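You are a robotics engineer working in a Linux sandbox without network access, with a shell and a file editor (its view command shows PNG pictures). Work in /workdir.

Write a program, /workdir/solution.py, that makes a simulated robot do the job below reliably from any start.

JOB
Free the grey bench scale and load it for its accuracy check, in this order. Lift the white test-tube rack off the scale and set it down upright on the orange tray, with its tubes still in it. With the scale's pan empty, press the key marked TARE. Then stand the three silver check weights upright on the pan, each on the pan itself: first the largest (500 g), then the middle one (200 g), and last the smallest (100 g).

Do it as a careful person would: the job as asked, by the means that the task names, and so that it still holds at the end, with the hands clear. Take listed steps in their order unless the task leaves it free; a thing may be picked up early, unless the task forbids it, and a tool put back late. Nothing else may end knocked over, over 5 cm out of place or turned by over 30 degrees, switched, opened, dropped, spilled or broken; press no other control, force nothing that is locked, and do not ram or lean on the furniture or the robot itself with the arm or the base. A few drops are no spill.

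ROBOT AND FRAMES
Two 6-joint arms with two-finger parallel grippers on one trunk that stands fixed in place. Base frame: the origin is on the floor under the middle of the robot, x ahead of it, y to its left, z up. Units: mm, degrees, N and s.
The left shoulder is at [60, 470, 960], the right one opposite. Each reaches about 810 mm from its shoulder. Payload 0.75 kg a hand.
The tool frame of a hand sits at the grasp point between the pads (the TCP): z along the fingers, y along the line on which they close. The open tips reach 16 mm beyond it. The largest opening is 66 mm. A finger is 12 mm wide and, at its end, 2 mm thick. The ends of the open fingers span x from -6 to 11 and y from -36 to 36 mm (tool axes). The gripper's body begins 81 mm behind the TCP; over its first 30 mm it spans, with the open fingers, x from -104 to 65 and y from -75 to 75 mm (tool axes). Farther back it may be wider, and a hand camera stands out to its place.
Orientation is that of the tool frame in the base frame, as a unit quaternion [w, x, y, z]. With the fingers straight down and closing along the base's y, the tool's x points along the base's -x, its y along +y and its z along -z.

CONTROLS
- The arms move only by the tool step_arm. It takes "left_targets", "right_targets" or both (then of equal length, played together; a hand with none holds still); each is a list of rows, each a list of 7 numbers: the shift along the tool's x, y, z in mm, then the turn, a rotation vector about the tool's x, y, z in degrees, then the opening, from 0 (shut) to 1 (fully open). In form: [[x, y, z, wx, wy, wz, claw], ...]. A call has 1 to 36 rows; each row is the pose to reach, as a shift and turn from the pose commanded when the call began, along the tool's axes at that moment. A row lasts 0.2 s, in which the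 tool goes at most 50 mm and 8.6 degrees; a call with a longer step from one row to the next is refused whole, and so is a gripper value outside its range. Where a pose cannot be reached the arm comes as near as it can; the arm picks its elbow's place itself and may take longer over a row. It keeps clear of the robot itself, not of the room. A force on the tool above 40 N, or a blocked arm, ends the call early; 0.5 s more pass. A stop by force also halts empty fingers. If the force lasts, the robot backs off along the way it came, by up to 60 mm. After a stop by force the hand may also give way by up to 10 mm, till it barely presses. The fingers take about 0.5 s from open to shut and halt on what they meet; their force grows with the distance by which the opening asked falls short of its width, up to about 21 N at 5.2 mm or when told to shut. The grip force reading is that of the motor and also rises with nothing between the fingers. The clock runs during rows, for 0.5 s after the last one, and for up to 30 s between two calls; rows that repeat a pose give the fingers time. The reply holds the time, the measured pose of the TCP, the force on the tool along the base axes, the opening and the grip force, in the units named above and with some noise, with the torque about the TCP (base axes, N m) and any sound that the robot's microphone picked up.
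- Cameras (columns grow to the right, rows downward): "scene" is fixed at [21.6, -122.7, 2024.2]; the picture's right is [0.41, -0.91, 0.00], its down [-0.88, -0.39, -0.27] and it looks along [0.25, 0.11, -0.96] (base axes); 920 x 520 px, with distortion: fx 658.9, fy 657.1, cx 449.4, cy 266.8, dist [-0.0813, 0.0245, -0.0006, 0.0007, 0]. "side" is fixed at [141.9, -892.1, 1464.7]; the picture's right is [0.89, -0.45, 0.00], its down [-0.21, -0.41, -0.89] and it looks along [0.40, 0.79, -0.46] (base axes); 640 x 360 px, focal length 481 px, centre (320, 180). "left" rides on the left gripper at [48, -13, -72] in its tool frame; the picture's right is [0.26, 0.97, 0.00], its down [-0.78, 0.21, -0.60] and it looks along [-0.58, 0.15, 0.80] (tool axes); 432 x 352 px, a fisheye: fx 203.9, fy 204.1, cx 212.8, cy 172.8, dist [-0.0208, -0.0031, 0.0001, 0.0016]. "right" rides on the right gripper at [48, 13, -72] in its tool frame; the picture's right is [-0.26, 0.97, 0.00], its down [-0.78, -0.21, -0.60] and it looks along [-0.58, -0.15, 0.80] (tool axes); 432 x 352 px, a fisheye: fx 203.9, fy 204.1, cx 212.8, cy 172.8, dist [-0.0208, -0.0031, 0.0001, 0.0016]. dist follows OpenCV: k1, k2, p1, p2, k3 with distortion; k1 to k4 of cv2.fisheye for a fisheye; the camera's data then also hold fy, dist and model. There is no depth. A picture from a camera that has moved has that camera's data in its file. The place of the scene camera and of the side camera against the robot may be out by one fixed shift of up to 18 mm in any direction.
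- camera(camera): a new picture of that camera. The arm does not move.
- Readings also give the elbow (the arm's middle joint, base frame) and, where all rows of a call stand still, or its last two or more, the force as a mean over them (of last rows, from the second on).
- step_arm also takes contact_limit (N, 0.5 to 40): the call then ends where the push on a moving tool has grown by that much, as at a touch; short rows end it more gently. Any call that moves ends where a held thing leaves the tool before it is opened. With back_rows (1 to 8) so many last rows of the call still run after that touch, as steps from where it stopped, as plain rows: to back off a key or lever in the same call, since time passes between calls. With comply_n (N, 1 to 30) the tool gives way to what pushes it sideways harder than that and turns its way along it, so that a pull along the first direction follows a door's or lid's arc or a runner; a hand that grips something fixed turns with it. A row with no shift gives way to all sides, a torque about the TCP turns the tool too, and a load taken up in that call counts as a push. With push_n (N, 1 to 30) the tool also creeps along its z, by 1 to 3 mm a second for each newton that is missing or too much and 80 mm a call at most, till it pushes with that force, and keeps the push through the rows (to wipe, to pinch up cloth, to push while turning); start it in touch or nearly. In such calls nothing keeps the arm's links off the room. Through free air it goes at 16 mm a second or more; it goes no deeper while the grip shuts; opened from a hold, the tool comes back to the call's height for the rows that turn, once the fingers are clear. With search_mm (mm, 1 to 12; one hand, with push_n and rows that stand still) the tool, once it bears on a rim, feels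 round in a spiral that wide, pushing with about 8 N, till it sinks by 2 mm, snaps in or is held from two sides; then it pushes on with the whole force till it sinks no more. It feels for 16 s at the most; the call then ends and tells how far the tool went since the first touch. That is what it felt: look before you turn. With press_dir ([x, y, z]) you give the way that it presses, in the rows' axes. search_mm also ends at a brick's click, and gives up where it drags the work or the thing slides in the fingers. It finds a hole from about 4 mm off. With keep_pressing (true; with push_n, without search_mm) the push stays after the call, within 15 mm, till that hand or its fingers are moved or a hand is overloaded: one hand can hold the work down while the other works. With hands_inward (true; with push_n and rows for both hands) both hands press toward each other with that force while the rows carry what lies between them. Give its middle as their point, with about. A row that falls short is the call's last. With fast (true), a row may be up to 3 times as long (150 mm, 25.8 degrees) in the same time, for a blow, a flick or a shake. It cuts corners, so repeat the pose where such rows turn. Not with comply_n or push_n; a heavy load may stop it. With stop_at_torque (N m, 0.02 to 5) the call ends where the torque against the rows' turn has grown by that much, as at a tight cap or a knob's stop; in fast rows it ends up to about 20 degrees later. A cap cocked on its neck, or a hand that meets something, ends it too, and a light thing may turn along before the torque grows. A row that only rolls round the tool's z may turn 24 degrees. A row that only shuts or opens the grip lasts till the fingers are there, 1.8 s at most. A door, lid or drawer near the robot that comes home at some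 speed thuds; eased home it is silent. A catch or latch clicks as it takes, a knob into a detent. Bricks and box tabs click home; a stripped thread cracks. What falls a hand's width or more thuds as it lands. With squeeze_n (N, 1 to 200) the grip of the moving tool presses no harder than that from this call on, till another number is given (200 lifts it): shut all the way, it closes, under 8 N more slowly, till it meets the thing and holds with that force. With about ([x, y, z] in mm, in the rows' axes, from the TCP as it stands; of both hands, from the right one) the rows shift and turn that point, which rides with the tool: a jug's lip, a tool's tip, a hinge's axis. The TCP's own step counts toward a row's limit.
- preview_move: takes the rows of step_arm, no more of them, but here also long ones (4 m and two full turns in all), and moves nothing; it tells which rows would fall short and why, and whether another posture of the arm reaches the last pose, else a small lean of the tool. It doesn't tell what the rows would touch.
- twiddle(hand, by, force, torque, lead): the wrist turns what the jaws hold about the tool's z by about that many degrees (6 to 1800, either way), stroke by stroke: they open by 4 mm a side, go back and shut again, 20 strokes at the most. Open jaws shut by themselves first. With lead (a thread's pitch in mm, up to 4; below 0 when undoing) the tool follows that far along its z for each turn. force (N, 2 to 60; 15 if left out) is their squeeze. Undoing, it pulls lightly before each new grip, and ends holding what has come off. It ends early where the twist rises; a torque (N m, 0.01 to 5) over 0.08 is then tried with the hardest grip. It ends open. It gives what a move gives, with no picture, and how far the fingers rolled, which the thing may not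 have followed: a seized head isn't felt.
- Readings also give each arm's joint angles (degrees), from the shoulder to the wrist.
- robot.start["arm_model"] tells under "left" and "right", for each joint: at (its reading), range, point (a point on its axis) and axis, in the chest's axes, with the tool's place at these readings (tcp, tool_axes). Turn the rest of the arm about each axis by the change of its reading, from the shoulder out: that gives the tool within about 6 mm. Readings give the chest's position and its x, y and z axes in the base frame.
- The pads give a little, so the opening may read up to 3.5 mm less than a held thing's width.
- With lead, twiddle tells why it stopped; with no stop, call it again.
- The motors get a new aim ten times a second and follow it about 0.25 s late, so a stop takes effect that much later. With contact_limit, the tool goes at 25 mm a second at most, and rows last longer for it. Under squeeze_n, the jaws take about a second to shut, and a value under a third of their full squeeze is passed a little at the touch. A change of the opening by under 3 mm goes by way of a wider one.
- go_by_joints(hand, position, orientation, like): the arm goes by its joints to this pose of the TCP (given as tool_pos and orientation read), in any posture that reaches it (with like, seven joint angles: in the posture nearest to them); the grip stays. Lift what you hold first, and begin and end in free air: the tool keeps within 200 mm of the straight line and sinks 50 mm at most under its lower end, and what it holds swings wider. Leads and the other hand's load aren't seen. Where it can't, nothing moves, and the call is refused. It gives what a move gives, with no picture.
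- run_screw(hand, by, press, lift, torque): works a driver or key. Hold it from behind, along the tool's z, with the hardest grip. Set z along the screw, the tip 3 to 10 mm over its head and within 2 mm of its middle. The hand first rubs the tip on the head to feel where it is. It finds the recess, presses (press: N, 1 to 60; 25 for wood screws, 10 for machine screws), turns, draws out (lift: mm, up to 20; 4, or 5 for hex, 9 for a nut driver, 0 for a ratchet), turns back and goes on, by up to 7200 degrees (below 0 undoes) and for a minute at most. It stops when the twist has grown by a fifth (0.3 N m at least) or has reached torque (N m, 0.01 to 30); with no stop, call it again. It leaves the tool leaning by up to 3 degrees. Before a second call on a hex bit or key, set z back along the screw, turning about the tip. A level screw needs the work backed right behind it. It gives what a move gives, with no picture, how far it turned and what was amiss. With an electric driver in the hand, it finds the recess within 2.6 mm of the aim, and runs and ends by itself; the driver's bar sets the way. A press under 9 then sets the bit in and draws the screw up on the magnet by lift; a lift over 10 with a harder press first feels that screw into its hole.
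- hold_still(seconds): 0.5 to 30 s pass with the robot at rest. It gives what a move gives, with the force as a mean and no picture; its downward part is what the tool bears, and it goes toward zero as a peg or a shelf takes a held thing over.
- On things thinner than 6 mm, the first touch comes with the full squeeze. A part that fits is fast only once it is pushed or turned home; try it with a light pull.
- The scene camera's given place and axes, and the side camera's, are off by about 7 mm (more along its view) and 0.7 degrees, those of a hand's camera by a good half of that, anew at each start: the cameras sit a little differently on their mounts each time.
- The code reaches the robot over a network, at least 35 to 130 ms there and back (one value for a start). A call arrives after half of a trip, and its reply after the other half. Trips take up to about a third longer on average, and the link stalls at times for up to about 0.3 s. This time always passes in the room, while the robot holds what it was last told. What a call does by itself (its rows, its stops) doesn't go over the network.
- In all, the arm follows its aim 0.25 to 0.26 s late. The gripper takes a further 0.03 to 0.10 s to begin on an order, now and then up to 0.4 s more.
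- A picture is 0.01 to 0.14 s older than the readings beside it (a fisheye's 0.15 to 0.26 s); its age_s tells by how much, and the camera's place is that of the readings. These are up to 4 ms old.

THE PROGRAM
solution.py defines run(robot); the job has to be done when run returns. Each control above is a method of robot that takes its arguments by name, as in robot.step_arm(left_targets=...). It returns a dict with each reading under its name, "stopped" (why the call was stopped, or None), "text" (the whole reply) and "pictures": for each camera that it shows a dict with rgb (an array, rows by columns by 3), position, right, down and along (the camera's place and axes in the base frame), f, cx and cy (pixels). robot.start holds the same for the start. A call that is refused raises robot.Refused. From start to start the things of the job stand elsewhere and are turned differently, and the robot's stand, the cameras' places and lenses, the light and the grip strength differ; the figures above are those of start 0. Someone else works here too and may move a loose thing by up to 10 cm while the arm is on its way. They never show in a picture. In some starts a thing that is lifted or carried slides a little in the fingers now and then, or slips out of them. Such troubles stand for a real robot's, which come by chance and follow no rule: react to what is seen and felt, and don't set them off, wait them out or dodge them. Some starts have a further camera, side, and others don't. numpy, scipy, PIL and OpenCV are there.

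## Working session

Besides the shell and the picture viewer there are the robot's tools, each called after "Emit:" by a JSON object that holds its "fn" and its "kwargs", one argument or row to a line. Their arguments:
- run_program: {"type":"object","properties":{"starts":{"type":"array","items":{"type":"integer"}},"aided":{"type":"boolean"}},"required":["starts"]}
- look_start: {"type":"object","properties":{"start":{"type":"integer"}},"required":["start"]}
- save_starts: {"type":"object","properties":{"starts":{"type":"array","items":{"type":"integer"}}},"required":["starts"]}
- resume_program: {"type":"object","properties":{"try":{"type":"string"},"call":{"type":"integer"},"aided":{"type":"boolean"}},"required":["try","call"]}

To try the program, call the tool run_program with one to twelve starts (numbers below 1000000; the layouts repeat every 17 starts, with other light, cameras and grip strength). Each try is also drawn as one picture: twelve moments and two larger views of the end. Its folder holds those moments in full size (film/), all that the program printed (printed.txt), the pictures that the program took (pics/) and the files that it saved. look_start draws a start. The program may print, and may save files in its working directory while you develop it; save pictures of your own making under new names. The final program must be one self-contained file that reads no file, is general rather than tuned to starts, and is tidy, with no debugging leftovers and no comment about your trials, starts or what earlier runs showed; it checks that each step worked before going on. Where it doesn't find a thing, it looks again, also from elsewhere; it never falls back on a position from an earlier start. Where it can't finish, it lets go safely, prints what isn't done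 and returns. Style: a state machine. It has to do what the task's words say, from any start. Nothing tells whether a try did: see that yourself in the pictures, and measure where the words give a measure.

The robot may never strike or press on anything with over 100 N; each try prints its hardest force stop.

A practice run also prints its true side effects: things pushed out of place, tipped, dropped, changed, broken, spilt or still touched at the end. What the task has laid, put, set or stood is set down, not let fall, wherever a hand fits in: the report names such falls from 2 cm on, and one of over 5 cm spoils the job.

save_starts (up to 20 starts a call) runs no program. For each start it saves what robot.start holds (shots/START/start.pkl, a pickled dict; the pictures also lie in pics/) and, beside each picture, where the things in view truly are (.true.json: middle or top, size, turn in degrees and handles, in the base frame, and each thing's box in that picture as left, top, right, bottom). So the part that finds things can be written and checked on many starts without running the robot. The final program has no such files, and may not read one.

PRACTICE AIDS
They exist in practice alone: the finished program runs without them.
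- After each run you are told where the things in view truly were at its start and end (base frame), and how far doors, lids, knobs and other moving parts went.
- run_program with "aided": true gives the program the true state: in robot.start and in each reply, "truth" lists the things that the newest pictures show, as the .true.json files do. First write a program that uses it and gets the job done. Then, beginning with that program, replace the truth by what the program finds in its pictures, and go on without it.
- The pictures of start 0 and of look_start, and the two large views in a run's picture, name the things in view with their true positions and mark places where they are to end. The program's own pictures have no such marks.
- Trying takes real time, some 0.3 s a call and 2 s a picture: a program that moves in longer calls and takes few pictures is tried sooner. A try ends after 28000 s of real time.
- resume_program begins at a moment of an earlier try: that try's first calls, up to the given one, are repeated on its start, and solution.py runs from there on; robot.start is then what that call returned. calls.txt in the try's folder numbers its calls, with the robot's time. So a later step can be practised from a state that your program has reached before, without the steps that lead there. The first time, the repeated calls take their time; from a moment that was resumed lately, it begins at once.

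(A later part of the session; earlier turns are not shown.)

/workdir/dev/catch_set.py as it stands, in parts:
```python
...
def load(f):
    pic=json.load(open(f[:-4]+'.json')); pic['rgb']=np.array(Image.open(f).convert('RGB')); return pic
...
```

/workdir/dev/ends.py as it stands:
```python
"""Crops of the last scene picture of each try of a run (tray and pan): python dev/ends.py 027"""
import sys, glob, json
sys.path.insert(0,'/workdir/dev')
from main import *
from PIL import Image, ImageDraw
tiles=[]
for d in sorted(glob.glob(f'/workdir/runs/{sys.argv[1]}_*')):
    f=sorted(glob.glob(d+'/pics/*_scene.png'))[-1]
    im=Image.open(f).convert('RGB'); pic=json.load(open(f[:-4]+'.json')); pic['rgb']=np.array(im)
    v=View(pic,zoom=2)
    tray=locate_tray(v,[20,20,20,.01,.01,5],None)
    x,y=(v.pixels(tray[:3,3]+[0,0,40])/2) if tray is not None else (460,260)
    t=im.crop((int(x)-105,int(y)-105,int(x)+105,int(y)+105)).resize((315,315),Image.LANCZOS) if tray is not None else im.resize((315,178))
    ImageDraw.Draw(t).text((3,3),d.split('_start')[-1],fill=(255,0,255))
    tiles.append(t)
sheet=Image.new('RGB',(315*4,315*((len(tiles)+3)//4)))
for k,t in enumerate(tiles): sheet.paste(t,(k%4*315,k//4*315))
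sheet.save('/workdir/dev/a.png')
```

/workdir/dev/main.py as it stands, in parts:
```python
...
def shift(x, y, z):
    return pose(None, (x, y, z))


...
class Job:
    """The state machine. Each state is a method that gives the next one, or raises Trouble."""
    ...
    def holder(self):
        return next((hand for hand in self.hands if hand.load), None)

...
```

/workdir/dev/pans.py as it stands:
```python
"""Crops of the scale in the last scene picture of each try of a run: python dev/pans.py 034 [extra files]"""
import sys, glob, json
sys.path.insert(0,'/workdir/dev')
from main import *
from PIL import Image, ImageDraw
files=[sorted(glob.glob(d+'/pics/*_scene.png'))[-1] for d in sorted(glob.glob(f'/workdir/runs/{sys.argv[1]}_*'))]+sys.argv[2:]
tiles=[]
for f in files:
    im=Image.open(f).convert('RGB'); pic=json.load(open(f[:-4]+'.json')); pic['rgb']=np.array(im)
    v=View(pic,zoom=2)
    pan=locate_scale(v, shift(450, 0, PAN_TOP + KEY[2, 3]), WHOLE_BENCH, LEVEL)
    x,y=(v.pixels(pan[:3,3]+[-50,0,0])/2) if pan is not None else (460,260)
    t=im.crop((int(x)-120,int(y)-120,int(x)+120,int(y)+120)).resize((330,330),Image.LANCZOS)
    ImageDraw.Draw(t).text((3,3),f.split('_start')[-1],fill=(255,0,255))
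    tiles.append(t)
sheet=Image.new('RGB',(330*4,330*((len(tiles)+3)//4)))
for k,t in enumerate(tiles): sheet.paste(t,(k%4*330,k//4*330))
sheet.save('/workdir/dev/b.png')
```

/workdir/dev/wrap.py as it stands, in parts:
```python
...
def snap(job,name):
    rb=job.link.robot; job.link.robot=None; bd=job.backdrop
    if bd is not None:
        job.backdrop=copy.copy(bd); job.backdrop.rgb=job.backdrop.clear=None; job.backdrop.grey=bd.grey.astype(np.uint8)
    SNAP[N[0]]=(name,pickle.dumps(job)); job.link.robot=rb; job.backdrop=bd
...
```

```bash
cd /workdir; cat > solution.py <<'EOF'
import sys,pickle; sys.path.insert(0,'/workdir/dev')
from main import *
import main
def run(robot):
    S=pickle.load(open('/workdir/runs/036_start2046/snap.pkl','rb'))
    job=pickle.loads(S[33][1]); job.link.robot=robot; job.strayed=set()
    job.link.readings=robot.start
    if 'right_tool_pos' not in robot.start: job.link.readings=robot.hold_still(seconds=0.5)
    for h in job.hands: h.aim=h.joints-h.sag
    print('width',job.holder.width,job.holder.claw)
    def survey():
        del job.survey
        return job.carry_rack
    job.survey=survey
    job.run()
EOF
```

```text
(no output)
```

Emit:
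{"fn": "resume_program", "kwargs": {
  "try": "035_start2046",
  "call": 39
}}

```text
start 2046: the program ran to its end; ended at 631 s after 288 calls; force stops 0; side effects: none; picture: runs/042_start2046/film.png
truly, at the start (base frame, mm): test-tube rack middle [510.0, -140.0, 997.0], turned -180.0 degrees; orange tray middle [500.0, 190.0, 859.0], turned 0.0 degrees; tare key middle [300.0, -209.0, 902.0], slid to -0.0 (shut 0.0, open 2.0); large check weight middle [341.0, -362.0, 884.0], turned -48.0 degrees; scale pan top [480.0, -140.0, 961.0], turned -90.0 degrees; middle check weight middle [500.0, -339.0, 875.0], turned -61.0 degrees; small check weight middle [347.0, 122.0, 870.0], turned -149.0 degrees; tube cap middle [458.0, -170.0, 1079.0], turned -133.0 degrees; tube cap middle [500.0, -249.0, 1079.0], turned -135.0 degrees; empty tube middle [458.0, -170.0, 1024.0], turned -133.0 degrees; tube cap middle [500.0, -130.0, 1079.0], turned 152.0 degrees; waste tube middle [500.0, -249.0, 1024.0], turned -135.0 degrees; tube cap middle [541.0, -190.0, 1079.0], turned 134.0 degrees; empty tube middle [500.0, -130.0, 1024.0], turned 152.0 degrees; balance tube middle [541.0, -190.0, 1024.0], turned 134.0 degrees; tube cap middle [562.0, -130.0, 1079.0], turned 130.0 degrees
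truly, at the end (base frame, mm): test-tube rack middle [501.0, 185.0, 889.0], turned -180.0 degrees; orange tray middle [500.0, 190.0, 859.0], turned 0.0 degrees; tare key middle [300.0, -209.0, 902.0], slid to -0.0 (shut 0.0, open 2.0); large check weight middle [499.0, -92.0, 996.0], turned -72.0 degrees; scale pan top [480.0, -140.0, 961.0], turned -90.0 degrees; middle check weight middle [457.0, -185.0, 987.0], turned -100.0 degrees; small check weight middle [420.0, -53.0, 982.0], turned -172.0 degrees; stirring rod middle [355.0, -750.0, 853.0], turned -84.0 degrees
truly, parts that move: tare key slides from 0 (shut) to 2 (open) mm: -0 at the start, -0 to 1.5 on the way, -0 at the end; scale power key slides from 0 (shut) to 2 (open) mm: -0 at the start, -0 to -0 on the way, -0 at the end; cell light button slides from 0 (shut) to 2 (open) mm: -0 at the start, -0 to -0 on the way, -0 at the end; top drawer slides from 0 (shut) to 475 (open) mm: 0 at the start, 0 to 0 on the way, 0 at the end; second drawer slides from 0 (shut) to 475 (open) mm: 0 at the start, 0 to 0 on the way, 0 at the end; vortex mixer key slides from 0 (shut) to 2 (open) mm: -0 at the start, -0 to -0 on the way, -0 at the end; vortex cup slides from 0 (shut) to 3 (open) mm: -0 at the start, -0 to -0 on the way, -0 at the end
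width 15.2 0.0
carry_rack: the fingers held only a tube
carry_rack: the fingers held only a tube
carry_rack: the right hand stopped in row 6 (right hand): the held thing left the tool; the commanded pose is now the measured one
The scale is tared and loaded.
```

```bash
cd /workdir; cp dev/main_035.py solution.py; ls runs/042_start2046/pics | grep png | tr '\n' ' '; python dev/ends.py 042
```

```text
053_right.png 062_scene.png 063_scene.png 067_right.png 075_right.png 081_right.png 083_right.png 087_right.png 095_right.png 096_right.png 104_scene.png 105_scene.png 109_right.png 112_right.png 120_right.png 125_right.png 128_right.png 134_right.png 139_right.png 149_scene.png 150_scene.png 154_left.png 157_left.png 165_left.png 167_left.png 170_left.png 173_left.png 180_left.png 182_left.png 190_scene.png 191_left.png 195_left.png 197_left.png 208_left.png 211_scene.png 212_scene.png 214_right.png 233_scene.png 234_scene.png 238_right.png 243_right.png 286_scene.png 287_scene.png 291_right.png 295_right.png 325_scene.png 326_scene.png 330_left.png 332_left.png 367_scene.png 368_scene.png 
```

View /workdir/runs/042_start2046/film.png

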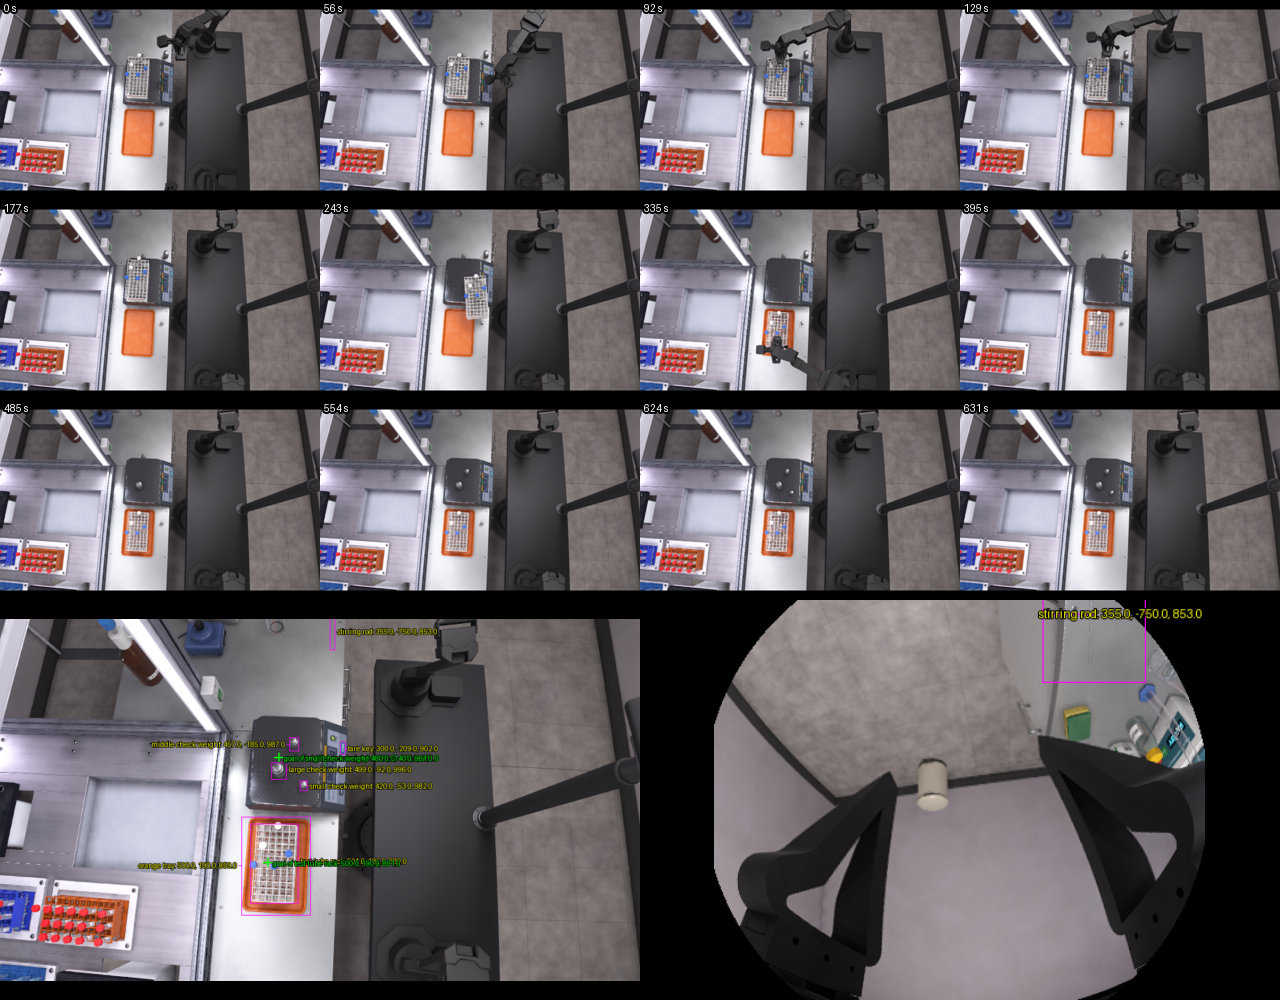

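View /workdir/dev/a.png

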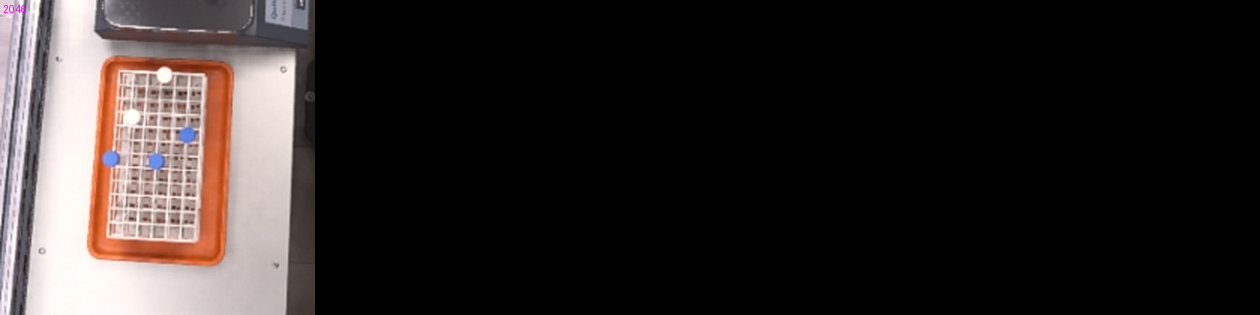

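```bash
cd /workdir; cat > solution.py <<'EOF'
import sys,pickle; sys.path.insert(0,'/workdir/dev')
from main import *
class Old:
    start=pickle.load(open('/workdir/shots/2042/start.pkl','rb'))
def run(robot):
    job=Job(Old); job.link.robot=robot; job.link.readings=robot.start
    for h in job.hands: h.aim=h.joints-h.sag
    job.tared=True; job.placed={"rack","large","middle"}
    job.room.weights={"large":shift(370,-302,961),"middle":shift(449,-304,961)}
    np_=job.note_placed
    def note(n): print('placed',n,job.link.readings['clock']); np_(n)
    job.note_placed=note
    job.run()
EOF
```

```text
(no output)
```

Emit:
{"fn": "resume_program", "kwargs": {
  "try": "035_start2042",
  "call": 199
}}

```text
start 2042: the program ran to its end; ended at 677 s after 101 calls; force stops 0; side effects: none; picture: runs/043_start2042/film.png
truly, at the start (base frame, mm): test-tube rack middle [460.0, -214.0, 997.0], turned 180.0 degrees; orange tray middle [484.0, 168.0, 859.0], turned 94.0 degrees; tare key middle [250.0, -283.0, 902.0], slid to -0.0 (shut 0.0, open 2.0); large check weight middle [398.0, -549.0, 884.0], turned -111.0 degrees; scale pan top [430.0, -214.0, 961.0], turned -90.0 degrees; middle check weight middle [455.0, -481.0, 875.0], turned 35.0 degrees; small check weight middle [294.0, 75.0, 870.0], turned 45.0 degrees; tube cap middle [408.0, -244.0, 1079.0], turned -133.0 degrees; tube cap middle [450.0, -323.0, 1079.0], turned -135.0 degrees; empty tube middle [408.0, -244.0, 1024.0], turned -133.0 degrees; tube cap middle [450.0, -204.0, 1079.0], turned 152.0 degrees; waste tube middle [450.0, -323.0, 1024.0], turned -135.0 degrees; tube cap middle [491.0, -264.0, 1079.0], turned 134.0 degrees; empty tube middle [450.0, -204.0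, 1024.0], turned 152.0 degrees; balance tube middle [491.0, -264.0, 1024.0], turned 134.0 degrees; tube cap middle [512.0, -204.0, 1079.0], turned 130.0 degrees
truly, at the end (base frame, mm): test-tube rack middle [486.0, 167.0, 889.0], turned -86.0 degrees; orange tray middle [484.0, 168.0, 859.0], turned 94.0 degrees; tare key middle [250.0, -283.0, 902.0], slid to -0.0 (shut 0.0, open 2.0); large check weight middle [402.0, -242.0, 996.0], turned -66.0 degrees; scale pan top [430.0, -214.0, 961.0], turned -90.0 degrees; middle check weight middle [449.0, -304.0, 987.0], turned 35.0 degrees; small check weight middle [412.0, -123.0, 982.0], turned 22.0 degrees
truly, parts that move: tare key slides from 0 (shut) to 2 (open) mm: -0 at the start, -0 to -0 on the way, -0 at the end; cell light button slides from 0 (shut) to 2 (open) mm: -0 at the start, -0 to -0 on the way, -0 at the end; scale power key slides from 0 (shut) to 2 (open) mm: -0 at the start, -0 to -0 on the way, -0 at the end; top drawer slides from 0 (shut) to 475 (open) mm: 0 at the start, 0 to 0 on the way, 0 at the end; vortex mixer key slides from 0 (shut) to 2 (open) mm: -0 at the start, -0 to -0 on the way, -0 at the end; second drawer slides from 0 (shut) to 475 (open) mm: 0 at the start, 0 to 0 on the way, 0 at the end; vortex cup slides from 0 (shut) to 3 (open) mm: -0 at the start, -0 to -0 on the way, -0 at the end; monitor power button slides from 0 (shut) to 2 (open) mm: -0 at the start, -0 to -0 on the way, -0 at the end
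find_weights: weights not found: large, middle
placed large 544.3
placed middle 581.5
placed small 656.8
The scale is tared and loaded.
```

```bash
cd /workdir; cp dev/main.py solution.py
```

```text
(no output)
```

```bash
cd /workdir; cp dev/main.py dev/main_044.py; cmp solution.py dev/main.py && python -c "import solution; print('ok')"; python -m pyflakes solution.py 2>&1 | head
```

```text
ok
python3.13: No module named pyflakes
```

Emit:
{"fn": "run_program", "kwargs": {
  "starts": [2048,2049,2050,2051,2052,2053,2054,2055,2056,2057,2058,2059]
}}

```text
start 2048: the program ran to its end; ended at 495 s after 276 calls; force stops 0; side effects: none; picture: runs/044_start2048/film.png
truly, at the start (base frame, mm): test-tube rack middle [510.0, -140.0, 997.0], turned 180.0 degrees; orange tray middle [496.0, 223.0, 859.0], turned -12.0 degrees; tare key middle [300.0, -209.0, 902.0], slid to -0.0 (shut 0.0, open 2.0); large check weight middle [492.0, -481.0, 884.0], turned 119.0 degrees; middle check weight middle [578.0, -356.0, 875.0], turned 118.0 degrees; small check weight middle [335.0, 187.0, 870.0], turned 108.0 degrees; tube cap middle [458.0, -170.0, 1079.0], turned -133.0 degrees; tube cap middle [500.0, -249.0, 1079.0], turned -135.0 degrees; empty tube middle [458.0, -170.0, 1024.0], turned -133.0 degrees; waste tube middle [500.0, -249.0, 1024.0], turned -135.0 degrees; tube cap middle [500.0, -130.0, 1079.0], turned 152.0 degrees; tube cap middle [541.0, -190.0, 1079.0], turned 134.0 degrees; balance tube middle [541.0, -190.0, 1024.0], turned 134.0 degrees; tube cap middle [562.0, -130.0, 1079.0], turned 130.0 degrees; bench scale middle [446.0, -140.0, 906.0], turned -90.0 degrees; cell light button middle [658.0, -360.0, 1140.0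], slid to -0.0 (shut 0.0, open 2.0)
truly, at the end (base frame, mm): test-tube rack middle [494.0, 215.0, 889.0], turned 168.0 degrees; orange tray middle [496.0, 223.0, 859.0], turned -12.0 degrees; tare key middle [300.0, -209.0, 902.0], slid to -0.0 (shut 0.0, open 2.0); large check weight middle [501.0, -95.0, 996.0], turned 140.0 degrees; scale pan top [480.0, -140.0, 961.0], turned -90.0 degrees; middle check weight middle [460.0, -185.0, 987.0], turned 95.0 degrees; small check weight middle [421.0, -53.0, 982.0], turned 85.0 degrees; stirring rod middle [355.0, -850.0, 853.0], turned -84.0 degrees
truly, parts that move: tare key slides from 0 (shut) to 2 (open) mm: -0 at the start, -0 to 1.5 on the way, -0 at the end; cell light button slides from 0 (shut) to 2 (open) mm: -0 at the start, -0 to -0 on the way, -0 at the end; scale power key slides from 0 (shut) to 2 (open) mm: -0 at the start, -0 to -0 on the way, -0 at the end; top drawer slides from 0 (shut) to 475 (open) mm: 0 at the start, 0 to 0 on the way, 0 at the end; second drawer slides from 0 (shut) to 475 (open) mm: 0 at the start, 0 to 0 on the way, 0 at the end; vortex cup slides from 0 (shut) to 3 (open) mm: -0 at the start, -0 to -0 on the way, -0 at the end
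The scale is tared and loaded.

start 2049: the program ran to its end; ended at 577 s after 300 calls; force stops 0; side effects: none; picture: runs/044_start2049/film.png
truly, at the start (base frame, mm): test-tube rack middle [560.0, -169.0, 997.0], turned 180.0 degrees; orange tray middle [548.0, 179.0, 859.0], turned -177.0 degrees; tare key middle [350.0, -238.0, 902.0], slid to -0.0 (shut 0.0, open 2.0); large check weight middle [596.0, -424.0, 884.0], turned -73.0 degrees; scale pan top [530.0, -169.0, 961.0], turned -90.0 degrees; middle check weight middle [586.0, -508.0, 875.0], turned -38.0 degrees; small check weight middle [411.0, 109.0, 870.0], turned -7.0 degrees; tube cap middle [508.0, -199.0, 1079.0], turned -133.0 degrees; tube cap middle [550.0, -278.0, 1079.0], turned -135.0 degrees; empty tube middle [508.0, -199.0, 1024.0], turned -133.0 degrees; tube cap middle [550.0, -159.0, 1079.0], turned 152.0 degrees; waste tube middle [550.0, -278.0, 1024.0], turned -135.0 degrees; tube cap middle [591.0, -219.0, 1079.0], turned 134.0 degrees; empty tube middle [550.0, -159.0, 1024.0], turned 152.0 degrees; balance tube middle [591.0, -219.0, 1024.0], turned 134.0 degrees; tube cap middle [612.0, -159.0, 1079.0], turned 130.0 degrees
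truly, at the end (base frame, mm): test-tube rack middle [546.0, 174.0, 889.0], turned -176.0 degrees; orange tray middle [548.0, 179.0, 859.0], turned -177.0 degrees; tare key middle [350.0, -238.0, 902.0], slid to -0.0 (shut 0.0, open 2.0); large check weight middle [470.0, -77.0, 996.0], turned -29.0 degrees; scale pan top [530.0, -169.0, 961.0], turned -90.0 degrees; middle check weight middle [550.0, -257.0, 987.0], turned -15.0 degrees; small check weight middle [511.0, -166.0, 982.0], turned 23.0 degrees
truly, parts that move: tare key slides from 0 (shut) to 2 (open) mm: -0 at the start, -0 to 1.5 on the way, -0 at the end; scale power key slides from 0 (shut) to 2 (open) mm: -0 at the start, -0 to -0 on the way, -0 at the end; cell light button slides from 0 (shut) to 2 (open) mm: -0 at the start, -0 to -0 on the way, -0 at the end; top drawer slides from 0 (shut) to 475 (open) mm: 0 at the start, 0 to 0 on the way, 0 at the end; second drawer slides from 0 (shut) to 475 (open) mm: 0 at the start, 0 to 0 on the way, 0 at the end
take_weight: the small weight is not where it was seen
The scale is tared and loaded.

start 2050: the program ran to its end; ended at 395 s after 208 calls; force stops 0; side effects: none; picture: runs/044_start2050/film.png
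truly, at the start (base frame, mm): test-tube rack middle [510.0, 501.0, 997.0], turned -180.0 degrees; orange tray middle [500.0, 831.0, 859.0], turned 0.0 degrees; tare key middle [300.0, 432.0, 902.0], slid to -0.0 (shut 0.0, open 2.0); large check weight middle [321.0, 301.0, 884.0], turned 117.0 degrees; scale pan top [480.0, 501.0, 961.0], turned -90.0 degrees; middle check weight middle [663.0, 322.0, 875.0], turned -54.0 degrees; small check weight middle [364.0, 845.0, 870.0], turned 138.0 degrees; tube cap middle [458.0, 471.0, 1079.0], turned -133.0 degrees; tube cap middle [500.0, 392.0, 1079.0], turned -135.0 degrees; spray bottle trigger middle [533.0, -570.0, 1075.0], turned to -0.0 degrees (shut 0.0, open 20.0); empty tube middle [458.0, 471.0, 1024.0], turned -133.0 degrees; waste tube middle [500.0, 392.0, 1024.0], turned -135.0 degrees; sponge middle [365.0, -445.0, 866.0]; tube cap middle [500.0, 511.0, 1079.0], turned 152.0 degrees; tube cap middle [541.0, 451.0, 1079.0], turned 134.0 degrees; bottle cap middle [580.0, -460.0, 976.0], turned -90.0 degrees
truly, at the end (base frame, mm): test-tube rack middle [501.0, 835.0, 889.0], turned 179.0 degrees; orange tray middle [500.0, 831.0, 859.0], turned 0.0 degrees; tare key middle [300.0, 432.0, 902.0], slid to -0.0 (shut 0.0, open 2.0); large check weight middle [417.0, 589.0, 996.0], turned -153.0 degrees; scale pan top [480.0, 501.0, 961.0], turned -90.0 degrees; middle check weight middle [503.0, 408.0, 987.0], turned -124.0 degrees; small check weight middle [501.0, 500.0, 982.0], turned 116.0 degrees; scale power key middle [300.0, 576.0, 902.0], slid to -0.0 (shut 0.0, open 2.0); tube cap middle [449.0, 805.0, 971.0], turned -133.0 degrees; empty tube middle [449.0, 805.0, 916.0], turned -133.0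 degrees; tube cap middle [489.0, 726.0, 971.0], turned -135.0 degrees
truly, parts that move: tare key slides from 0 (shut) to 2 (open) mm: -0 at the start, -0 to 1.5 on the way, -0 at the end; spray bottle trigger turns from 0 (shut) to 20 (open) degrees: -0 at the start, -0 to -0 on the way, -0 at the end; scale power key slides from 0 (shut) to 2 (open) mm: -0 at the start, -0 to -0 on the way, -0 at the end; centrifuge start key slides from 0 (shut) to 2 (open) mm: -0 at the start, -0 to -0 on the way, -0 at the end; centrifuge stop key slides from 0 (shut) to 2 (open) mm: -0 at the start, -0 to -0 on the way, -0 at the end; cell light button slides from 0 (shut) to 2 (open) mm: -0 at the start, -0 to -0 on the way, -0 at the end; top drawer slides from 0 (shut) to 475 (open) mm: 0 at the start, 0 to 0 on the way, 0 at the end; second drawer slides from 0 (shut) to 475 (open) mm: 0 at the start, 0 to 0 on the way, 0 at the end
The scale is tared and loaded.

start 2051: the program ran to its end; ended at 449 s after 233 calls; force stops 0; side effects: none; picture: runs/044_start2051/film.png
truly, at the start (base frame, mm): test-tube rack middle [510.0, -135.0, 997.0], turned 180.0 degrees; orange tray middle [552.0, 245.0, 859.0], turned -164.0 degrees; tare key middle [300.0, -204.0, 902.0], slid to -0.0 (shut 0.0, open 2.0); large check weight middle [322.0, -403.0, 884.0], turned -142.0 degrees; scale pan top [480.0, -135.0, 961.0], turned -90.0 degrees; middle check weight middle [634.0, -437.0, 875.0], turned 22.0 degrees; small check weight middle [335.0, 112.0, 870.0], turned 23.0 degrees; tube cap middle [458.0, -165.0, 1079.0], turned -133.0 degrees; tube cap middle [500.0, -244.0, 1079.0], turned -135.0 degrees; empty tube middle [458.0, -165.0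, 1024.0], turned -133.0 degrees; waste tube middle [500.0, -244.0, 1024.0], turned -135.0 degrees; tube cap middle [500.0, -125.0, 1079.0], turned 152.0 degrees; tube cap middle [541.0, -185.0, 1079.0], turned 134.0 degrees; empty tube middle [500.0, -125.0, 1024.0], turned 152.0 degrees; balance tube middle [541.0, -185.0, 1024.0], turned 134.0 degrees; tube cap middle [562.0, -125.0, 1079.0], turned 130.0 degrees
truly, at the end (base frame, mm): test-tube rack middle [548.0, 241.0, 889.0], turned -163.0 degrees; orange tray middle [552.0, 245.0, 859.0], turned -164.0 degrees; tare key middle [300.0, -204.0, 902.0], slid to -0.0 (shut 0.0, open 2.0); large check weight middle [499.0, -45.0, 996.0], turned 148.0 degrees; scale pan top [480.0, -135.0, 961.0], turned -90.0 degrees; middle check weight middle [420.0, -44.0, 987.0], turned 67.0 degrees; small check weight middle [501.0, -133.0, 982.0], turned 30.0 degrees; stirring rod middle [355.0, -850.0, 853.0], turned -84.0 degrees
truly, parts that move: tare key slides from 0 (shut) to 2 (open) mm: -0 at the start, -0 to 1.5 on the way, -0 at the end; scale power key slides from 0 (shut) to 2 (open) mm: -0 at the start, -0 to -0 on the way, -0 at the end; cell light button slides from 0 (shut) to 2 (open) mm: -0 at the start, -0 to -0 on the way, -0 at the end; top drawer slides from 0 (shut) to 475 (open) mm: 0 at the start, 0 to 0 on the way, 0 at the end; second drawer slides from 0 (shut) to 475 (open) mm: 0 at the start, 0 to 0 on the way, 0 at the end; vortex mixer key slides from 0 (shut) to 2 (open) mm: -0 at the start, -0 to -0 on the way, -0 at the end; vortex cup slides from 0 (shut) to 3 (open) mm: -0 at the start, -0 to -0 on the way, -0 at the end
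The scale is tared and loaded.

start 2052: the program ran to its end; ended at 512 s after 264 calls; force stops 0; side effects: none; picture: runs/044_start2052/film.png
truly, at the start (base frame, mm): test-tube rack middle [410.0, -185.0, 997.0], turned -180.0 degrees; orange tray middle [400.0, 145.0, 859.0], turned 0.0 degrees; tare key middle [200.0, -254.0, 902.0], slid to -0.0 (shut 0.0, open 2.0); large check weight middle [441.0, -461.0, 884.0], turned 131.0 degrees; scale pan top [380.0, -185.0, 961.0], turned -90.0 degrees; middle check weight middle [532.0, -485.0, 875.0], turned 105.0 degrees; small check weight middle [255.0, 61.0, 870.0], turned 5.0 degrees; tube cap middle [400.0, -294.0, 1079.0], turned -135.0 degrees; tube cap middle [358.0, -215.0, 1079.0], turned -133.0 degrees; waste tube middle [400.0, -294.0, 1024.0], turned -135.0 degrees; empty tube middle [358.0, -215.0, 1024.0], turned -133.0 degrees; tube cap middle [441.0, -235.0, 1079.0], turned 134.0 degrees; tube cap middle [400.0, -175.0, 1079.0], turned 152.0 degrees; balance tube middle [441.0, -235.0, 1024.0], turned 134.0 degrees; empty tube middle [400.0, -175.0, 1024.0], turned 152.0 degrees; tube cap middle [462.0, -175.0, 1079.0], turned 130.0 degrees
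truly, at the end (base frame, mm): test-tube rack middle [401.0, 141.0, 889.0], turned -180.0 degrees; orange tray middle [400.0, 145.0, 859.0], turned 0.0 degrees; tare key middle [200.0, -254.0, 902.0], slid to -0.0 (shut 0.0, open 2.0); large check weight middle [401.0, -274.0, 996.0], turned 152.0 degrees; scale pan top [380.0, -185.0, 961.0], turned -90.0 degrees; middle check weight middle [323.0, -275.0, 987.0], turned 128.0 degrees; small check weight middle [362.0, -139.0, 982.0], turned 22.0 degrees
truly, parts that move: tare key slides from 0 (shut) to 2 (open) mm: -0 at the start, -0 to 1.5 on the way, -0 at the end; scale power key slides from 0 (shut) to 2 (open) mm: -0 at the start, -0 to -0 on the way, -0 at the end; cell light button slides from 0 (shut) to 2 (open) mm: -0 at the start, -0 to -0 on the way, -0 at the end; top drawer slides from 0 (shut) to 475 (open) mm: 0 at the start, 0 to 0 on the way, 0 at the end
carry_rack: the fingers held only a tube
The scale is tared and loaded.

start 2053: the program ran to its end; ended at 516 s after 266 calls; force stops 0; side effects: none; picture: runs/044_start2053/film.png
truly, at the start (base frame, mm): test-tube rack middle [541.0, 180.0, 997.0], turned -180.0 degrees; orange tray middle [533.0, 545.0, 859.0], turned 0.0 degrees; tare key middle [331.0, 111.0, 902.0], slid to -0.0 (shut 0.0, open 2.0); large check weight middle [412.0, -110.0, 884.0], turned -66.0 degrees; scale pan top [511.0, 180.0, 961.0], turned -90.0 degrees; middle check weight middle [588.0, -52.0, 875.0], turned -9.0 degrees; small check weight middle [330.0, 436.0, 870.0], turned -9.0 degrees; tube cap middle [489.0, 150.0, 1079.0], turned -133.0 degrees; tube cap middle [531.0, 190.0, 1079.0], turned 152.0 degrees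; scale power key middle [331.0, 255.0, 902.0], slid to -0.0 (shut 0.0, open 2.0); empty tube middle [489.0, 150.0, 1024.0], turned -133.0 degrees; stirring rod middle [305.0, -500.0, 853.0], turned -84.0 degrees; empty tube middle [531.0, 190.0, 1024.0], turned 152.0 degrees; tube cap middle [593.0, 190.0, 1079.0], turned 130.0 degrees; lab beaker middle [520.0, -470.0, 897.0], turned -90.0 degrees; tube cap middle [572.0, 130.0, 1079.0], turned 134.0 degrees
truly, at the end (base frame, mm): test-tube rack middle [532.0, 541.0, 889.0], turned 180.0 degrees; orange tray middle [533.0, 545.0, 859.0], turned 0.0 degrees; tare key middle [331.0, 111.0, 902.0], slid to -0.0 (shut 0.0, open 2.0); large check weight middle [533.0, 135.0, 996.0], turned -44.0 degrees; scale pan top [511.0, 180.0, 961.0], turned -90.0 degrees; middle check weight middle [450.0, 90.0, 987.0], turned 13.0 degrees; small check weight middle [452.0, 181.0, 982.0], turned -32.0 degrees; sponge middle [315.0, -795.0, 866.0]; spray bottle trigger middle [483.0, -920.0, 1075.0], turned to -0.0 degrees (shut 0.0, open 20.0)
truly, parts that move: tare key slides from 0 (shut) to 2 (open) mm: -0 at the start, -0 to 1.5 on the way, -0 at the end; scale power key slides from 0 (shut) to 2 (open) mm: -0 at the start, -0 to -0 on the way, -0 at the end; cell light button slides from 0 (shut) to 2 (open) mm: -0 at the start, -0 to -0 on the way, -0 at the end; top drawer slides from 0 (shut) to 475 (open) mm: 0 at the start, 0 to 0 on the way, 0 at the end; second drawer slides from 0 (shut) to 475 (open) mm: 0 at the start, 0 to 0 on the way, 0 at the end; vortex mixer key slides from 0 (shut) to 2 (open) mm: -0 at the start, -0 to -0 on the way, -0 at the end; vortex cup slides from 0 (shut) to 3 (open)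 mm: -0 at the start, -0 to -0 on the way, -0 at the end; spray bottle trigger turns from 0 (shut) to 20 (open) degrees: -0 at the start, -0 to -0 on the way, -0 at the end
The scale is tared and loaded.

start 2054: the program ran to its end; ended at 508 s after 276 calls; force stops 0; side effects: none; picture: runs/044_start2054/film.png
truly, at the start (base frame, mm): test-tube rack middle [510.0, -161.0, 997.0], turned 180.0 degrees; orange tray middle [500.0, 169.0, 859.0], turned 0.0 degrees; tare key middle [300.0, -230.0, 902.0], slid to -0.0 (shut 0.0, open 2.0); large check weight middle [396.0, -475.0, 884.0], turned 120.0 degrees; scale pan top [480.0, -161.0, 961.0], turned -90.0 degrees; middle check weight middle [455.0, -473.0, 875.0], turned -161.0 degrees; small check weight middle [364.0, 202.0, 870.0], turned -35.0 degrees; tube cap middle [458.0, -191.0, 1079.0], turned -133.0 degrees; tube cap middle [500.0, -270.0, 1079.0], turned -135.0 degrees; empty tube middle [458.0, -191.0, 1024.0], turned -133.0 degrees; waste tube middle [500.0, -270.0, 1024.0], turned -135.0 degrees; tube cap middle [500.0, -151.0, 1079.0], turned 152.0 degrees; tube cap middle [541.0, -211.0, 1079.0], turned 134.0 degrees; empty tube middle [500.0, -151.0, 1024.0], turned 152.0 degrees; balance tube middle [541.0, -211.0, 1024.0], turned 134.0 degrees; tube cap middle [562.0, -151.0, 1079.0], turned 130.0 degrees
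truly, at the end (base frame, mm): test-tube rack middle [500.0, 163.0, 889.0], turned 180.0 degrees; orange tray middle [500.0, 169.0, 859.0], turned 0.0 degrees; tare key middle [300.0, -230.0, 902.0], slid to -0.0 (shut 0.0, open 2.0); large check weight middle [500.0, -160.0, 996.0], turned 175.0 degrees; scale pan top [480.0, -161.0, 961.0], turned -90.0 degrees; middle check weight middle [420.0, -161.0, 987.0], turned -136.0 degrees; small check weight middle [427.0, -76.0, 982.0], turned -103.0 degrees
truly, parts that move: tare key slides from 0 (shut) to 2 (open) mm: -0 at the start, -0 to 1.5 on the way, -0 at the end; scale power key slides from 0 (shut) to 2 (open) mm: -0 at the start, -0 to -0 on the way, -0 at the end; cell light button slides from 0 (shut) to 2 (open) mm: -0 at the start, -0 to -0 on the way, -0 at the end; top drawer slides from 0 (shut) to 475 (open) mm: 0 at the start, 0 to 0 on the way, 0 at the end; second drawer slides from 0 (shut) to 475 (open) mm: 0 at the start, 0 to 0 on the way, 0 at the end; vortex mixer key slides from 0 (shut) to 2 (open) mm: -0 at the start, -0 to -0 on the way, -0 at the end; vortex cup slides from 0 (shut) to 3 (open) mm: -0 at the start, -0 to -0 on the way, -0 at the end
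take_weight: the large weight is not where it was seen
The scale is tared and loaded.

start 2055: the program ran to its end; ended at 529 s after 274 calls; force stops 0; side effects: none; picture: runs/044_start2055/film.png
truly, at the start (base frame, mm): test-tube rack middle [510.0, 188.0, 997.0], turned -180.0 degrees; orange tray middle [528.0, 528.0, 859.0], turned -173.0 degrees; tare key middle [300.0, 119.0, 902.0], slid to -0.0 (shut 0.0, open 2.0); large check weight middle [316.0, -2.0, 884.0], turned 95.0 degrees; scale pan top [480.0, 188.0, 961.0], turned -90.0 degrees; middle check weight middle [520.0, -61.0, 875.0], turned -95.0 degrees; small check weight middle [347.0, 501.0, 870.0], turned -78.0 degrees; tube cap middle [458.0, 158.0, 1079.0], turned -133.0 degrees; tube cap middle [500.0, 198.0, 1079.0], turned 152.0 degrees; empty tube middle [458.0, 158.0, 1024.0], turned -133.0 degrees; empty tube middle [500.0, 198.0, 1024.0], turned 152.0 degrees; scale power key middle [300.0, 263.0, 902.0], slid to -0.0 (shut 0.0, open 2.0); tube cap middle [562.0, 198.0, 1079.0], turned 130.0 degrees; tube cap middle [541.0, 138.0, 1079.0], turned 134.0 degrees; tube cap middle [500.0, 79.0, 1079.0], turned -135.0 degrees; empty tube middle [562.0, 198.0, 1024.0], turned 130.0 degrees
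truly, at the end (base frame, mm): test-tube rack middle [527.0, 524.0, 889.0], turned -174.0 degrees; orange tray middle [528.0, 528.0, 859.0], turned -173.0 degrees; tare key middle [300.0, 119.0, 902.0], slid to -0.0 (shut 0.0, open 2.0); large check weight middle [502.0, 96.0, 996.0], turned 75.0 degrees; scale pan top [480.0, 188.0, 961.0], turned -90.0 degrees; middle check weight middle [418.0, 98.0, 987.0], turned -72.0 degrees; small check weight middle [462.0, 232.0, 982.0], turned -122.0 degrees; stirring rod middle [355.0, -650.0, 853.0], turned -84.0 degrees
truly, parts that move: tare key slides from 0 (shut) to 2 (open) mm: -0 at the start, -0 to 1.5 on the way, -0 at the end; scale power key slides from 0 (shut) to 2 (open) mm: -0 at the start, -0 to -0 on the way, -0 at the end; cell light button slides from 0 (shut) to 2 (open) mm: -0 at the start, -0 to -0 on the way, -0 at the end; top drawer slides from 0 (shut) to 475 (open) mm: 0 at the start, 0 to 0 on the way, 0 at the end
take_weight: the small weight is not where it was seen
The scale is tared and loaded.

start 2056: the program ran to its end; ended at 448 s after 241 calls; force stops 0; side effects: none; picture: runs/044_start2056/film.png
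truly, at the start (base frame, mm): test-tube rack middle [460.0, -103.0, 997.0], turned 180.0 degrees; orange tray middle [515.0, 253.0, 859.0], turned 174.0 degrees; tare key middle [250.0, -172.0, 902.0], slid to -0.0 (shut 0.0, open 2.0); large check weight middle [476.0, -369.0, 884.0], turned 69.0 degrees; middle check weight middle [562.0, -425.0, 875.0], turned 101.0 degrees; small check weight middle [288.0, 140.0, 870.0], turned -34.0 degrees; tube cap middle [408.0, -133.0, 1079.0], turned -133.0 degrees; tube cap middle [450.0, -212.0, 1079.0], turned -135.0 degrees; empty tube middle [408.0, -133.0, 1024.0], turned -133.0 degrees; tube cap middle [450.0, -93.0, 1079.0], turned 152.0 degrees; waste tube middle [450.0, -212.0, 1024.0], turned -135.0 degrees; tube cap middle [491.0, -153.0, 1079.0], turned 134.0 degrees; empty tube middle [450.0, -93.0, 1024.0], turned 152.0 degrees; balance tube middle [491.0, -153.0, 1024.0], turned 134.0 degrees; tube cap middle [512.0, -93.0, 1079.0], turned 130.0 degrees; empty tube middle [512.0, -93.0, 1024.0], turned 130.0 degrees
truly, at the end (base frame, mm): test-tube rack middle [511.0, 251.0, 889.0], turned 175.0 degrees; orange tray middle [515.0, 253.0, 859.0], turned 174.0 degrees; tare key middle [250.0, -172.0, 902.0], slid to -0.0 (shut 0.0, open 2.0); large check weight middle [451.0, -10.0, 996.0], turned 114.0 degrees; scale pan top [430.0, -103.0, 961.0], turned -90.0 degrees; middle check weight middle [411.0, -102.0, 987.0], turned 146.0 degrees; small check weight middle [370.0, -15.0, 982.0], turned -33.0 degrees; stirring rod middle [305.0, -900.0, 853.0], turned -84.0 degrees
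truly, parts that move: tare key slides from 0 (shut) to 2 (open) mm: -0 at the start, -0 to 1.5 on the way, -0 at the end; scale power key slides from 0 (shut) to 2 (open) mm: -0 at the start, -0 to -0 on the way, -0 at the end; cell light button slides from 0 (shut) to 2 (open) mm: -0 at the start, -0 to -0 on the way, -0 at the end; top drawer slides from 0 (shut) to 475 (open) mm: 0 at the start, 0 to 0 on the way, 0 at the end; second drawer slides from 0 (shut) to 475 (open) mm: 0 at the start, 0 to 0 on the way, 0 at the end; vortex cup slides from 0 (shut) to 3 (open) mm: -0 at the start, -0 to -0 on the way, -0 at the end; vortex mixer key slides from 0 (shut) to 2 (open) mm: -0 at the start, -0 to -0 on the way, -0 at the end
The scale is tared and loaded.

start 2057: the program ran to its end; ended at 653 s after 313 calls; force stops 0; side effects: none; picture: runs/044_start2057/film.png
truly, at the start (base frame, mm): test-tube rack middle [510.0, -158.0, 997.0], turned 180.0 degrees; orange tray middle [508.0, 254.0, 859.0], turned -99.0 degrees; tare key middle [300.0, -227.0, 902.0], slid to -0.0 (shut 0.0, open 2.0); large check weight middle [531.0, -424.0, 884.0], turned -43.0 degrees; scale pan top [480.0, -158.0, 961.0], turned -90.0 degrees; middle check weight middle [611.0, -437.0, 875.0], turned -29.0 degrees; small check weight middle [329.0, 75.0, 870.0], turned -156.0 degrees; tube cap middle [458.0, -188.0, 1079.0], turned -133.0 degrees; empty tube middle [458.0, -188.0, 1024.0], turned -133.0 degrees; tube cap middle [500.0, -267.0, 1079.0], turned -135.0 degrees; tube cap middle [500.0, -148.0, 1079.0], turned 152.0 degrees; waste tube middle [500.0, -267.0, 1024.0], turned -135.0 degrees; empty tube middle [500.0, -148.0, 1024.0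], turned 152.0 degrees; tube cap middle [541.0, -208.0, 1079.0], turned 134.0 degrees; scale power key middle [300.0, -83.0, 902.0], slid to -0.0 (shut 0.0, open 2.0); balance tube middle [541.0, -208.0, 1024.0], turned 134.0 degrees
truly, at the end (base frame, mm): test-tube rack middle [513.0, 254.0, 889.0], turned -98.0 degrees; orange tray middle [508.0, 254.0, 859.0], turned -99.0 degrees; tare key middle [300.0, -227.0, 902.0], slid to -0.0 (shut 0.0, open 2.0); large check weight middle [504.0, -115.0, 996.0], turned -21.0 degrees; scale pan top [480.0, -158.0, 961.0], turned -90.0 degrees; middle check weight middle [424.0, -114.0, 987.0], turned 16.0 degrees; small check weight middle [462.0, -204.0, 982.0], turned -158.0 degrees
truly, parts that move: tare key slides from 0 (shut) to 2 (open) mm: -0 at the start, -0 to 1.5 on the way, -0 at the end; scale power key slides from 0 (shut) to 2 (open) mm: -0 at the start, -0 to -0 on the way, -0 at the end; monitor power button slides from 0 (shut) to 2 (open) mm: -0 at the start, -0 to -0 on the way, -0 at the end; cell light button slides from 0 (shut) to 2 (open) mm: -0 at the start, -0 to -0 on the way, -0 at the end; keyboard tray slides from 0 (shut) to 220 (open) mm: 0 at the start, 0 to 0 on the way, 0 at the end; top drawer slides from 0 (shut) to 475 (open) mm: 0 at the start, 0 to 0 on the way, 0 at the end; vortex mixer key slides from 0 (shut) to 2 (open) mm: -0 at the start, -0 to -0 on the way, -0 at the end
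survey: not found: rack
The scale is tared and loaded.

start 2058: the program ran to its end; ended at 669 s after 346 calls; force stops 0; side effects: none; picture: runs/044_start2058/film.png
truly, at the start (base frame, mm): test-tube rack middle [460.0, -165.0, 997.0], turned 180.0 degrees; orange tray middle [458.0, 274.0, 859.0], turned -172.0 degrees; tare key middle [250.0, -234.0, 902.0], slid to -0.0 (shut 0.0, open 2.0); large check weight middle [361.0, -480.0, 884.0], turned 101.0 degrees; scale pan top [430.0, -165.0, 961.0], turned -90.0 degrees; middle check weight middle [622.0, -425.0, 875.0], turned 16.0 degrees; small check weight middle [316.0, 68.0, 870.0], turned 95.0 degrees; tube cap middle [408.0, -195.0, 1079.0], turned -133.0 degrees; tube cap middle [450.0, -274.0, 1079.0], turned -135.0 degrees; empty tube middle [408.0, -195.0, 1024.0], turned -133.0 degrees; waste tube middle [450.0, -274.0, 1024.0], turned -135.0 degrees; tube cap middle [450.0, -155.0, 1079.0], turned 152.0 degrees; tube cap middle [491.0, -215.0, 1079.0], turned 134.0 degrees; empty tube middle [450.0, -155.0, 1024.0], turned 152.0 degrees; balance tube middle [491.0, -215.0, 1024.0], turned 134.0 degrees; tube cap middle [512.0, -155.0, 1079.0], turned 130.0 degrees
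truly, at the end (base frame, mm): test-tube rack middle [464.0, 265.0, 889.0], turned -172.0 degrees; orange tray middle [458.0, 274.0, 859.0], turned -172.0 degrees; tare key middle [250.0, -234.0, 902.0], slid to -0.0 (shut 0.0, open 2.0); large check weight middle [451.0, -72.0, 996.0], turned -169.0 degrees; scale pan top [430.0, -165.0, 961.0], turned -90.0 degrees; middle check weight middle [371.0, -73.0, 987.0], turned 43.0 degrees; small check weight middle [452.0, -163.0, 982.0], turned 117.0 degrees; stirring rod middle [305.0, -800.0, 853.0], turned -84.0 degrees
truly, parts that move: tare key slides from 0 (shut) to 2 (open) mm: -0 at the start, -0 to 1.5 on the way, -0 at the end; scale power key slides from 0 (shut) to 2 (open) mm: -0 at the start, -0 to -0 on the way, -0 at the end; cell light button slides from 0 (shut) to 2 (open) mm: -0 at the start, -0 to -0 on the way, -0 at the end; top drawer slides from 0 (shut) to 475 (open) mm: 0 at the start, 0 to 0 on the way, 0 at the end; second drawer slides from 0 (shut) to 475 (open) mm: 0 at the start, 0 to 0 on the way, 0 at the end; vortex mixer key slides from 0 (shut) to 2 (open) mm: -0 at the start, -0 to -0 on the way, -0 at the end; vortex cup slides from 0 (shut) to 3 (open) mm: -0 at the start, -0 to -0 on the way, -0 at the end; dispenser plunger slides from 0 (shut) to 28 (open) mm: -0 at the start, -0 to -0 on the way, -0 at the end
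set_rack: the left hand fell short
take_weight: the middle weight is not where it was seen
take_weight: the middle weight is not where it was seen
The scale is tared and loaded.

start 2059: the program ran to its end; ended at 566 s after 287 calls; force stops 0; side effects: none; picture: runs/044_start2059/film.png
truly, at the start (base frame, mm): test-tube rack middle [460.0, -214.0, 997.0], turned 180.0 degrees; orange tray middle [484.0, 168.0, 859.0], turned 94.0 degrees; tare key middle [250.0, -283.0, 902.0], slid to -0.0 (shut 0.0, open 2.0); large check weight middle [398.0, -549.0, 884.0], turned -111.0 degrees; scale pan top [430.0, -214.0, 961.0], turned -90.0 degrees; middle check weight middle [455.0, -481.0, 875.0], turned 35.0 degrees; small check weight middle [294.0, 75.0, 870.0], turned 45.0 degrees; tube cap middle [450.0, -323.0, 1079.0], turned -135.0 degrees; tube cap middle [408.0, -244.0, 1079.0], turned -133.0 degrees; waste tube middle [450.0, -323.0, 1024.0], turned -135.0 degrees; tube cap middle [491.0, -264.0, 1079.0], turned 134.0 degrees; empty tube middle [408.0, -244.0, 1024.0], turned -133.0 degrees; tube cap middle [450.0, -204.0, 1079.0], turned 152.0 degrees; balance tube middle [491.0, -264.0, 1024.0], turned 134.0 degrees; cell light button middle [608.0, -510.0, 1140.0], slid to -0.0 (shut 0.0, open 2.0); empty tube middle [450.0, -204.0, 1024.0], turned 152.0 degrees
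truly, at the end (base frame, mm): test-tube rack middle [488.0, 168.0, 889.0], turned -87.0 degrees; orange tray middle [484.0, 168.0, 859.0], turned 94.0 degrees; tare key middle [250.0, -283.0, 902.0], slid to -0.0 (shut 0.0, open 2.0); large check weight middle [370.0, -303.0, 996.0], turned -66.0 degrees; scale pan top [430.0, -214.0, 961.0], turned -90.0 degrees; middle check weight middle [449.0, -305.0, 987.0], turned 35.0 degrees; small check weight middle [366.0, -127.0, 982.0], turned -148.0 degrees
truly, parts that move: tare key slides from 0 (shut) to 2 (open) mm: -0 at the start, -0 to 1.5 on the way, -0 at the end; cell light button slides from 0 (shut) to 2 (open) mm: -0 at the start, -0 to -0 on the way, -0 at the end; scale power key slides from 0 (shut) to 2 (open) mm: -0 at the start, -0 to -0 on the way, -0 at the end; monitor power button slides from 0 (shut) to 2 (open) mm: -0 at the start, -0 to -0 on the way, -0 at the end; top drawer slides from 0 (shut) to 475 (open) mm: 0 at the start, 0 to 0 on the way, 0 at the end; second drawer slides from 0 (shut) to 475 (open) mm: 0 at the start, 0 to 0 on the way, 0 at the end
carry_weight: the right hand stopped in row 5 (right hand): the held thing left the tool; the commanded pose is now the measured one
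The scale is tared and loaded.
```

```bash
cd /workdir; cmp solution.py dev/main_044.py && cmp solution.py runs/044_start2048/solution.py && echo same; python dev/ends.py 044; python dev/pans.py 044; ls -la dev/a.png dev/b.png
```

```text
same
-rw-r--r-- 1 agent agent 1708548 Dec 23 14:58 dev/a.png
-rw-r--r-- 1 agent agent 1644954 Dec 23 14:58 dev/b.png
```

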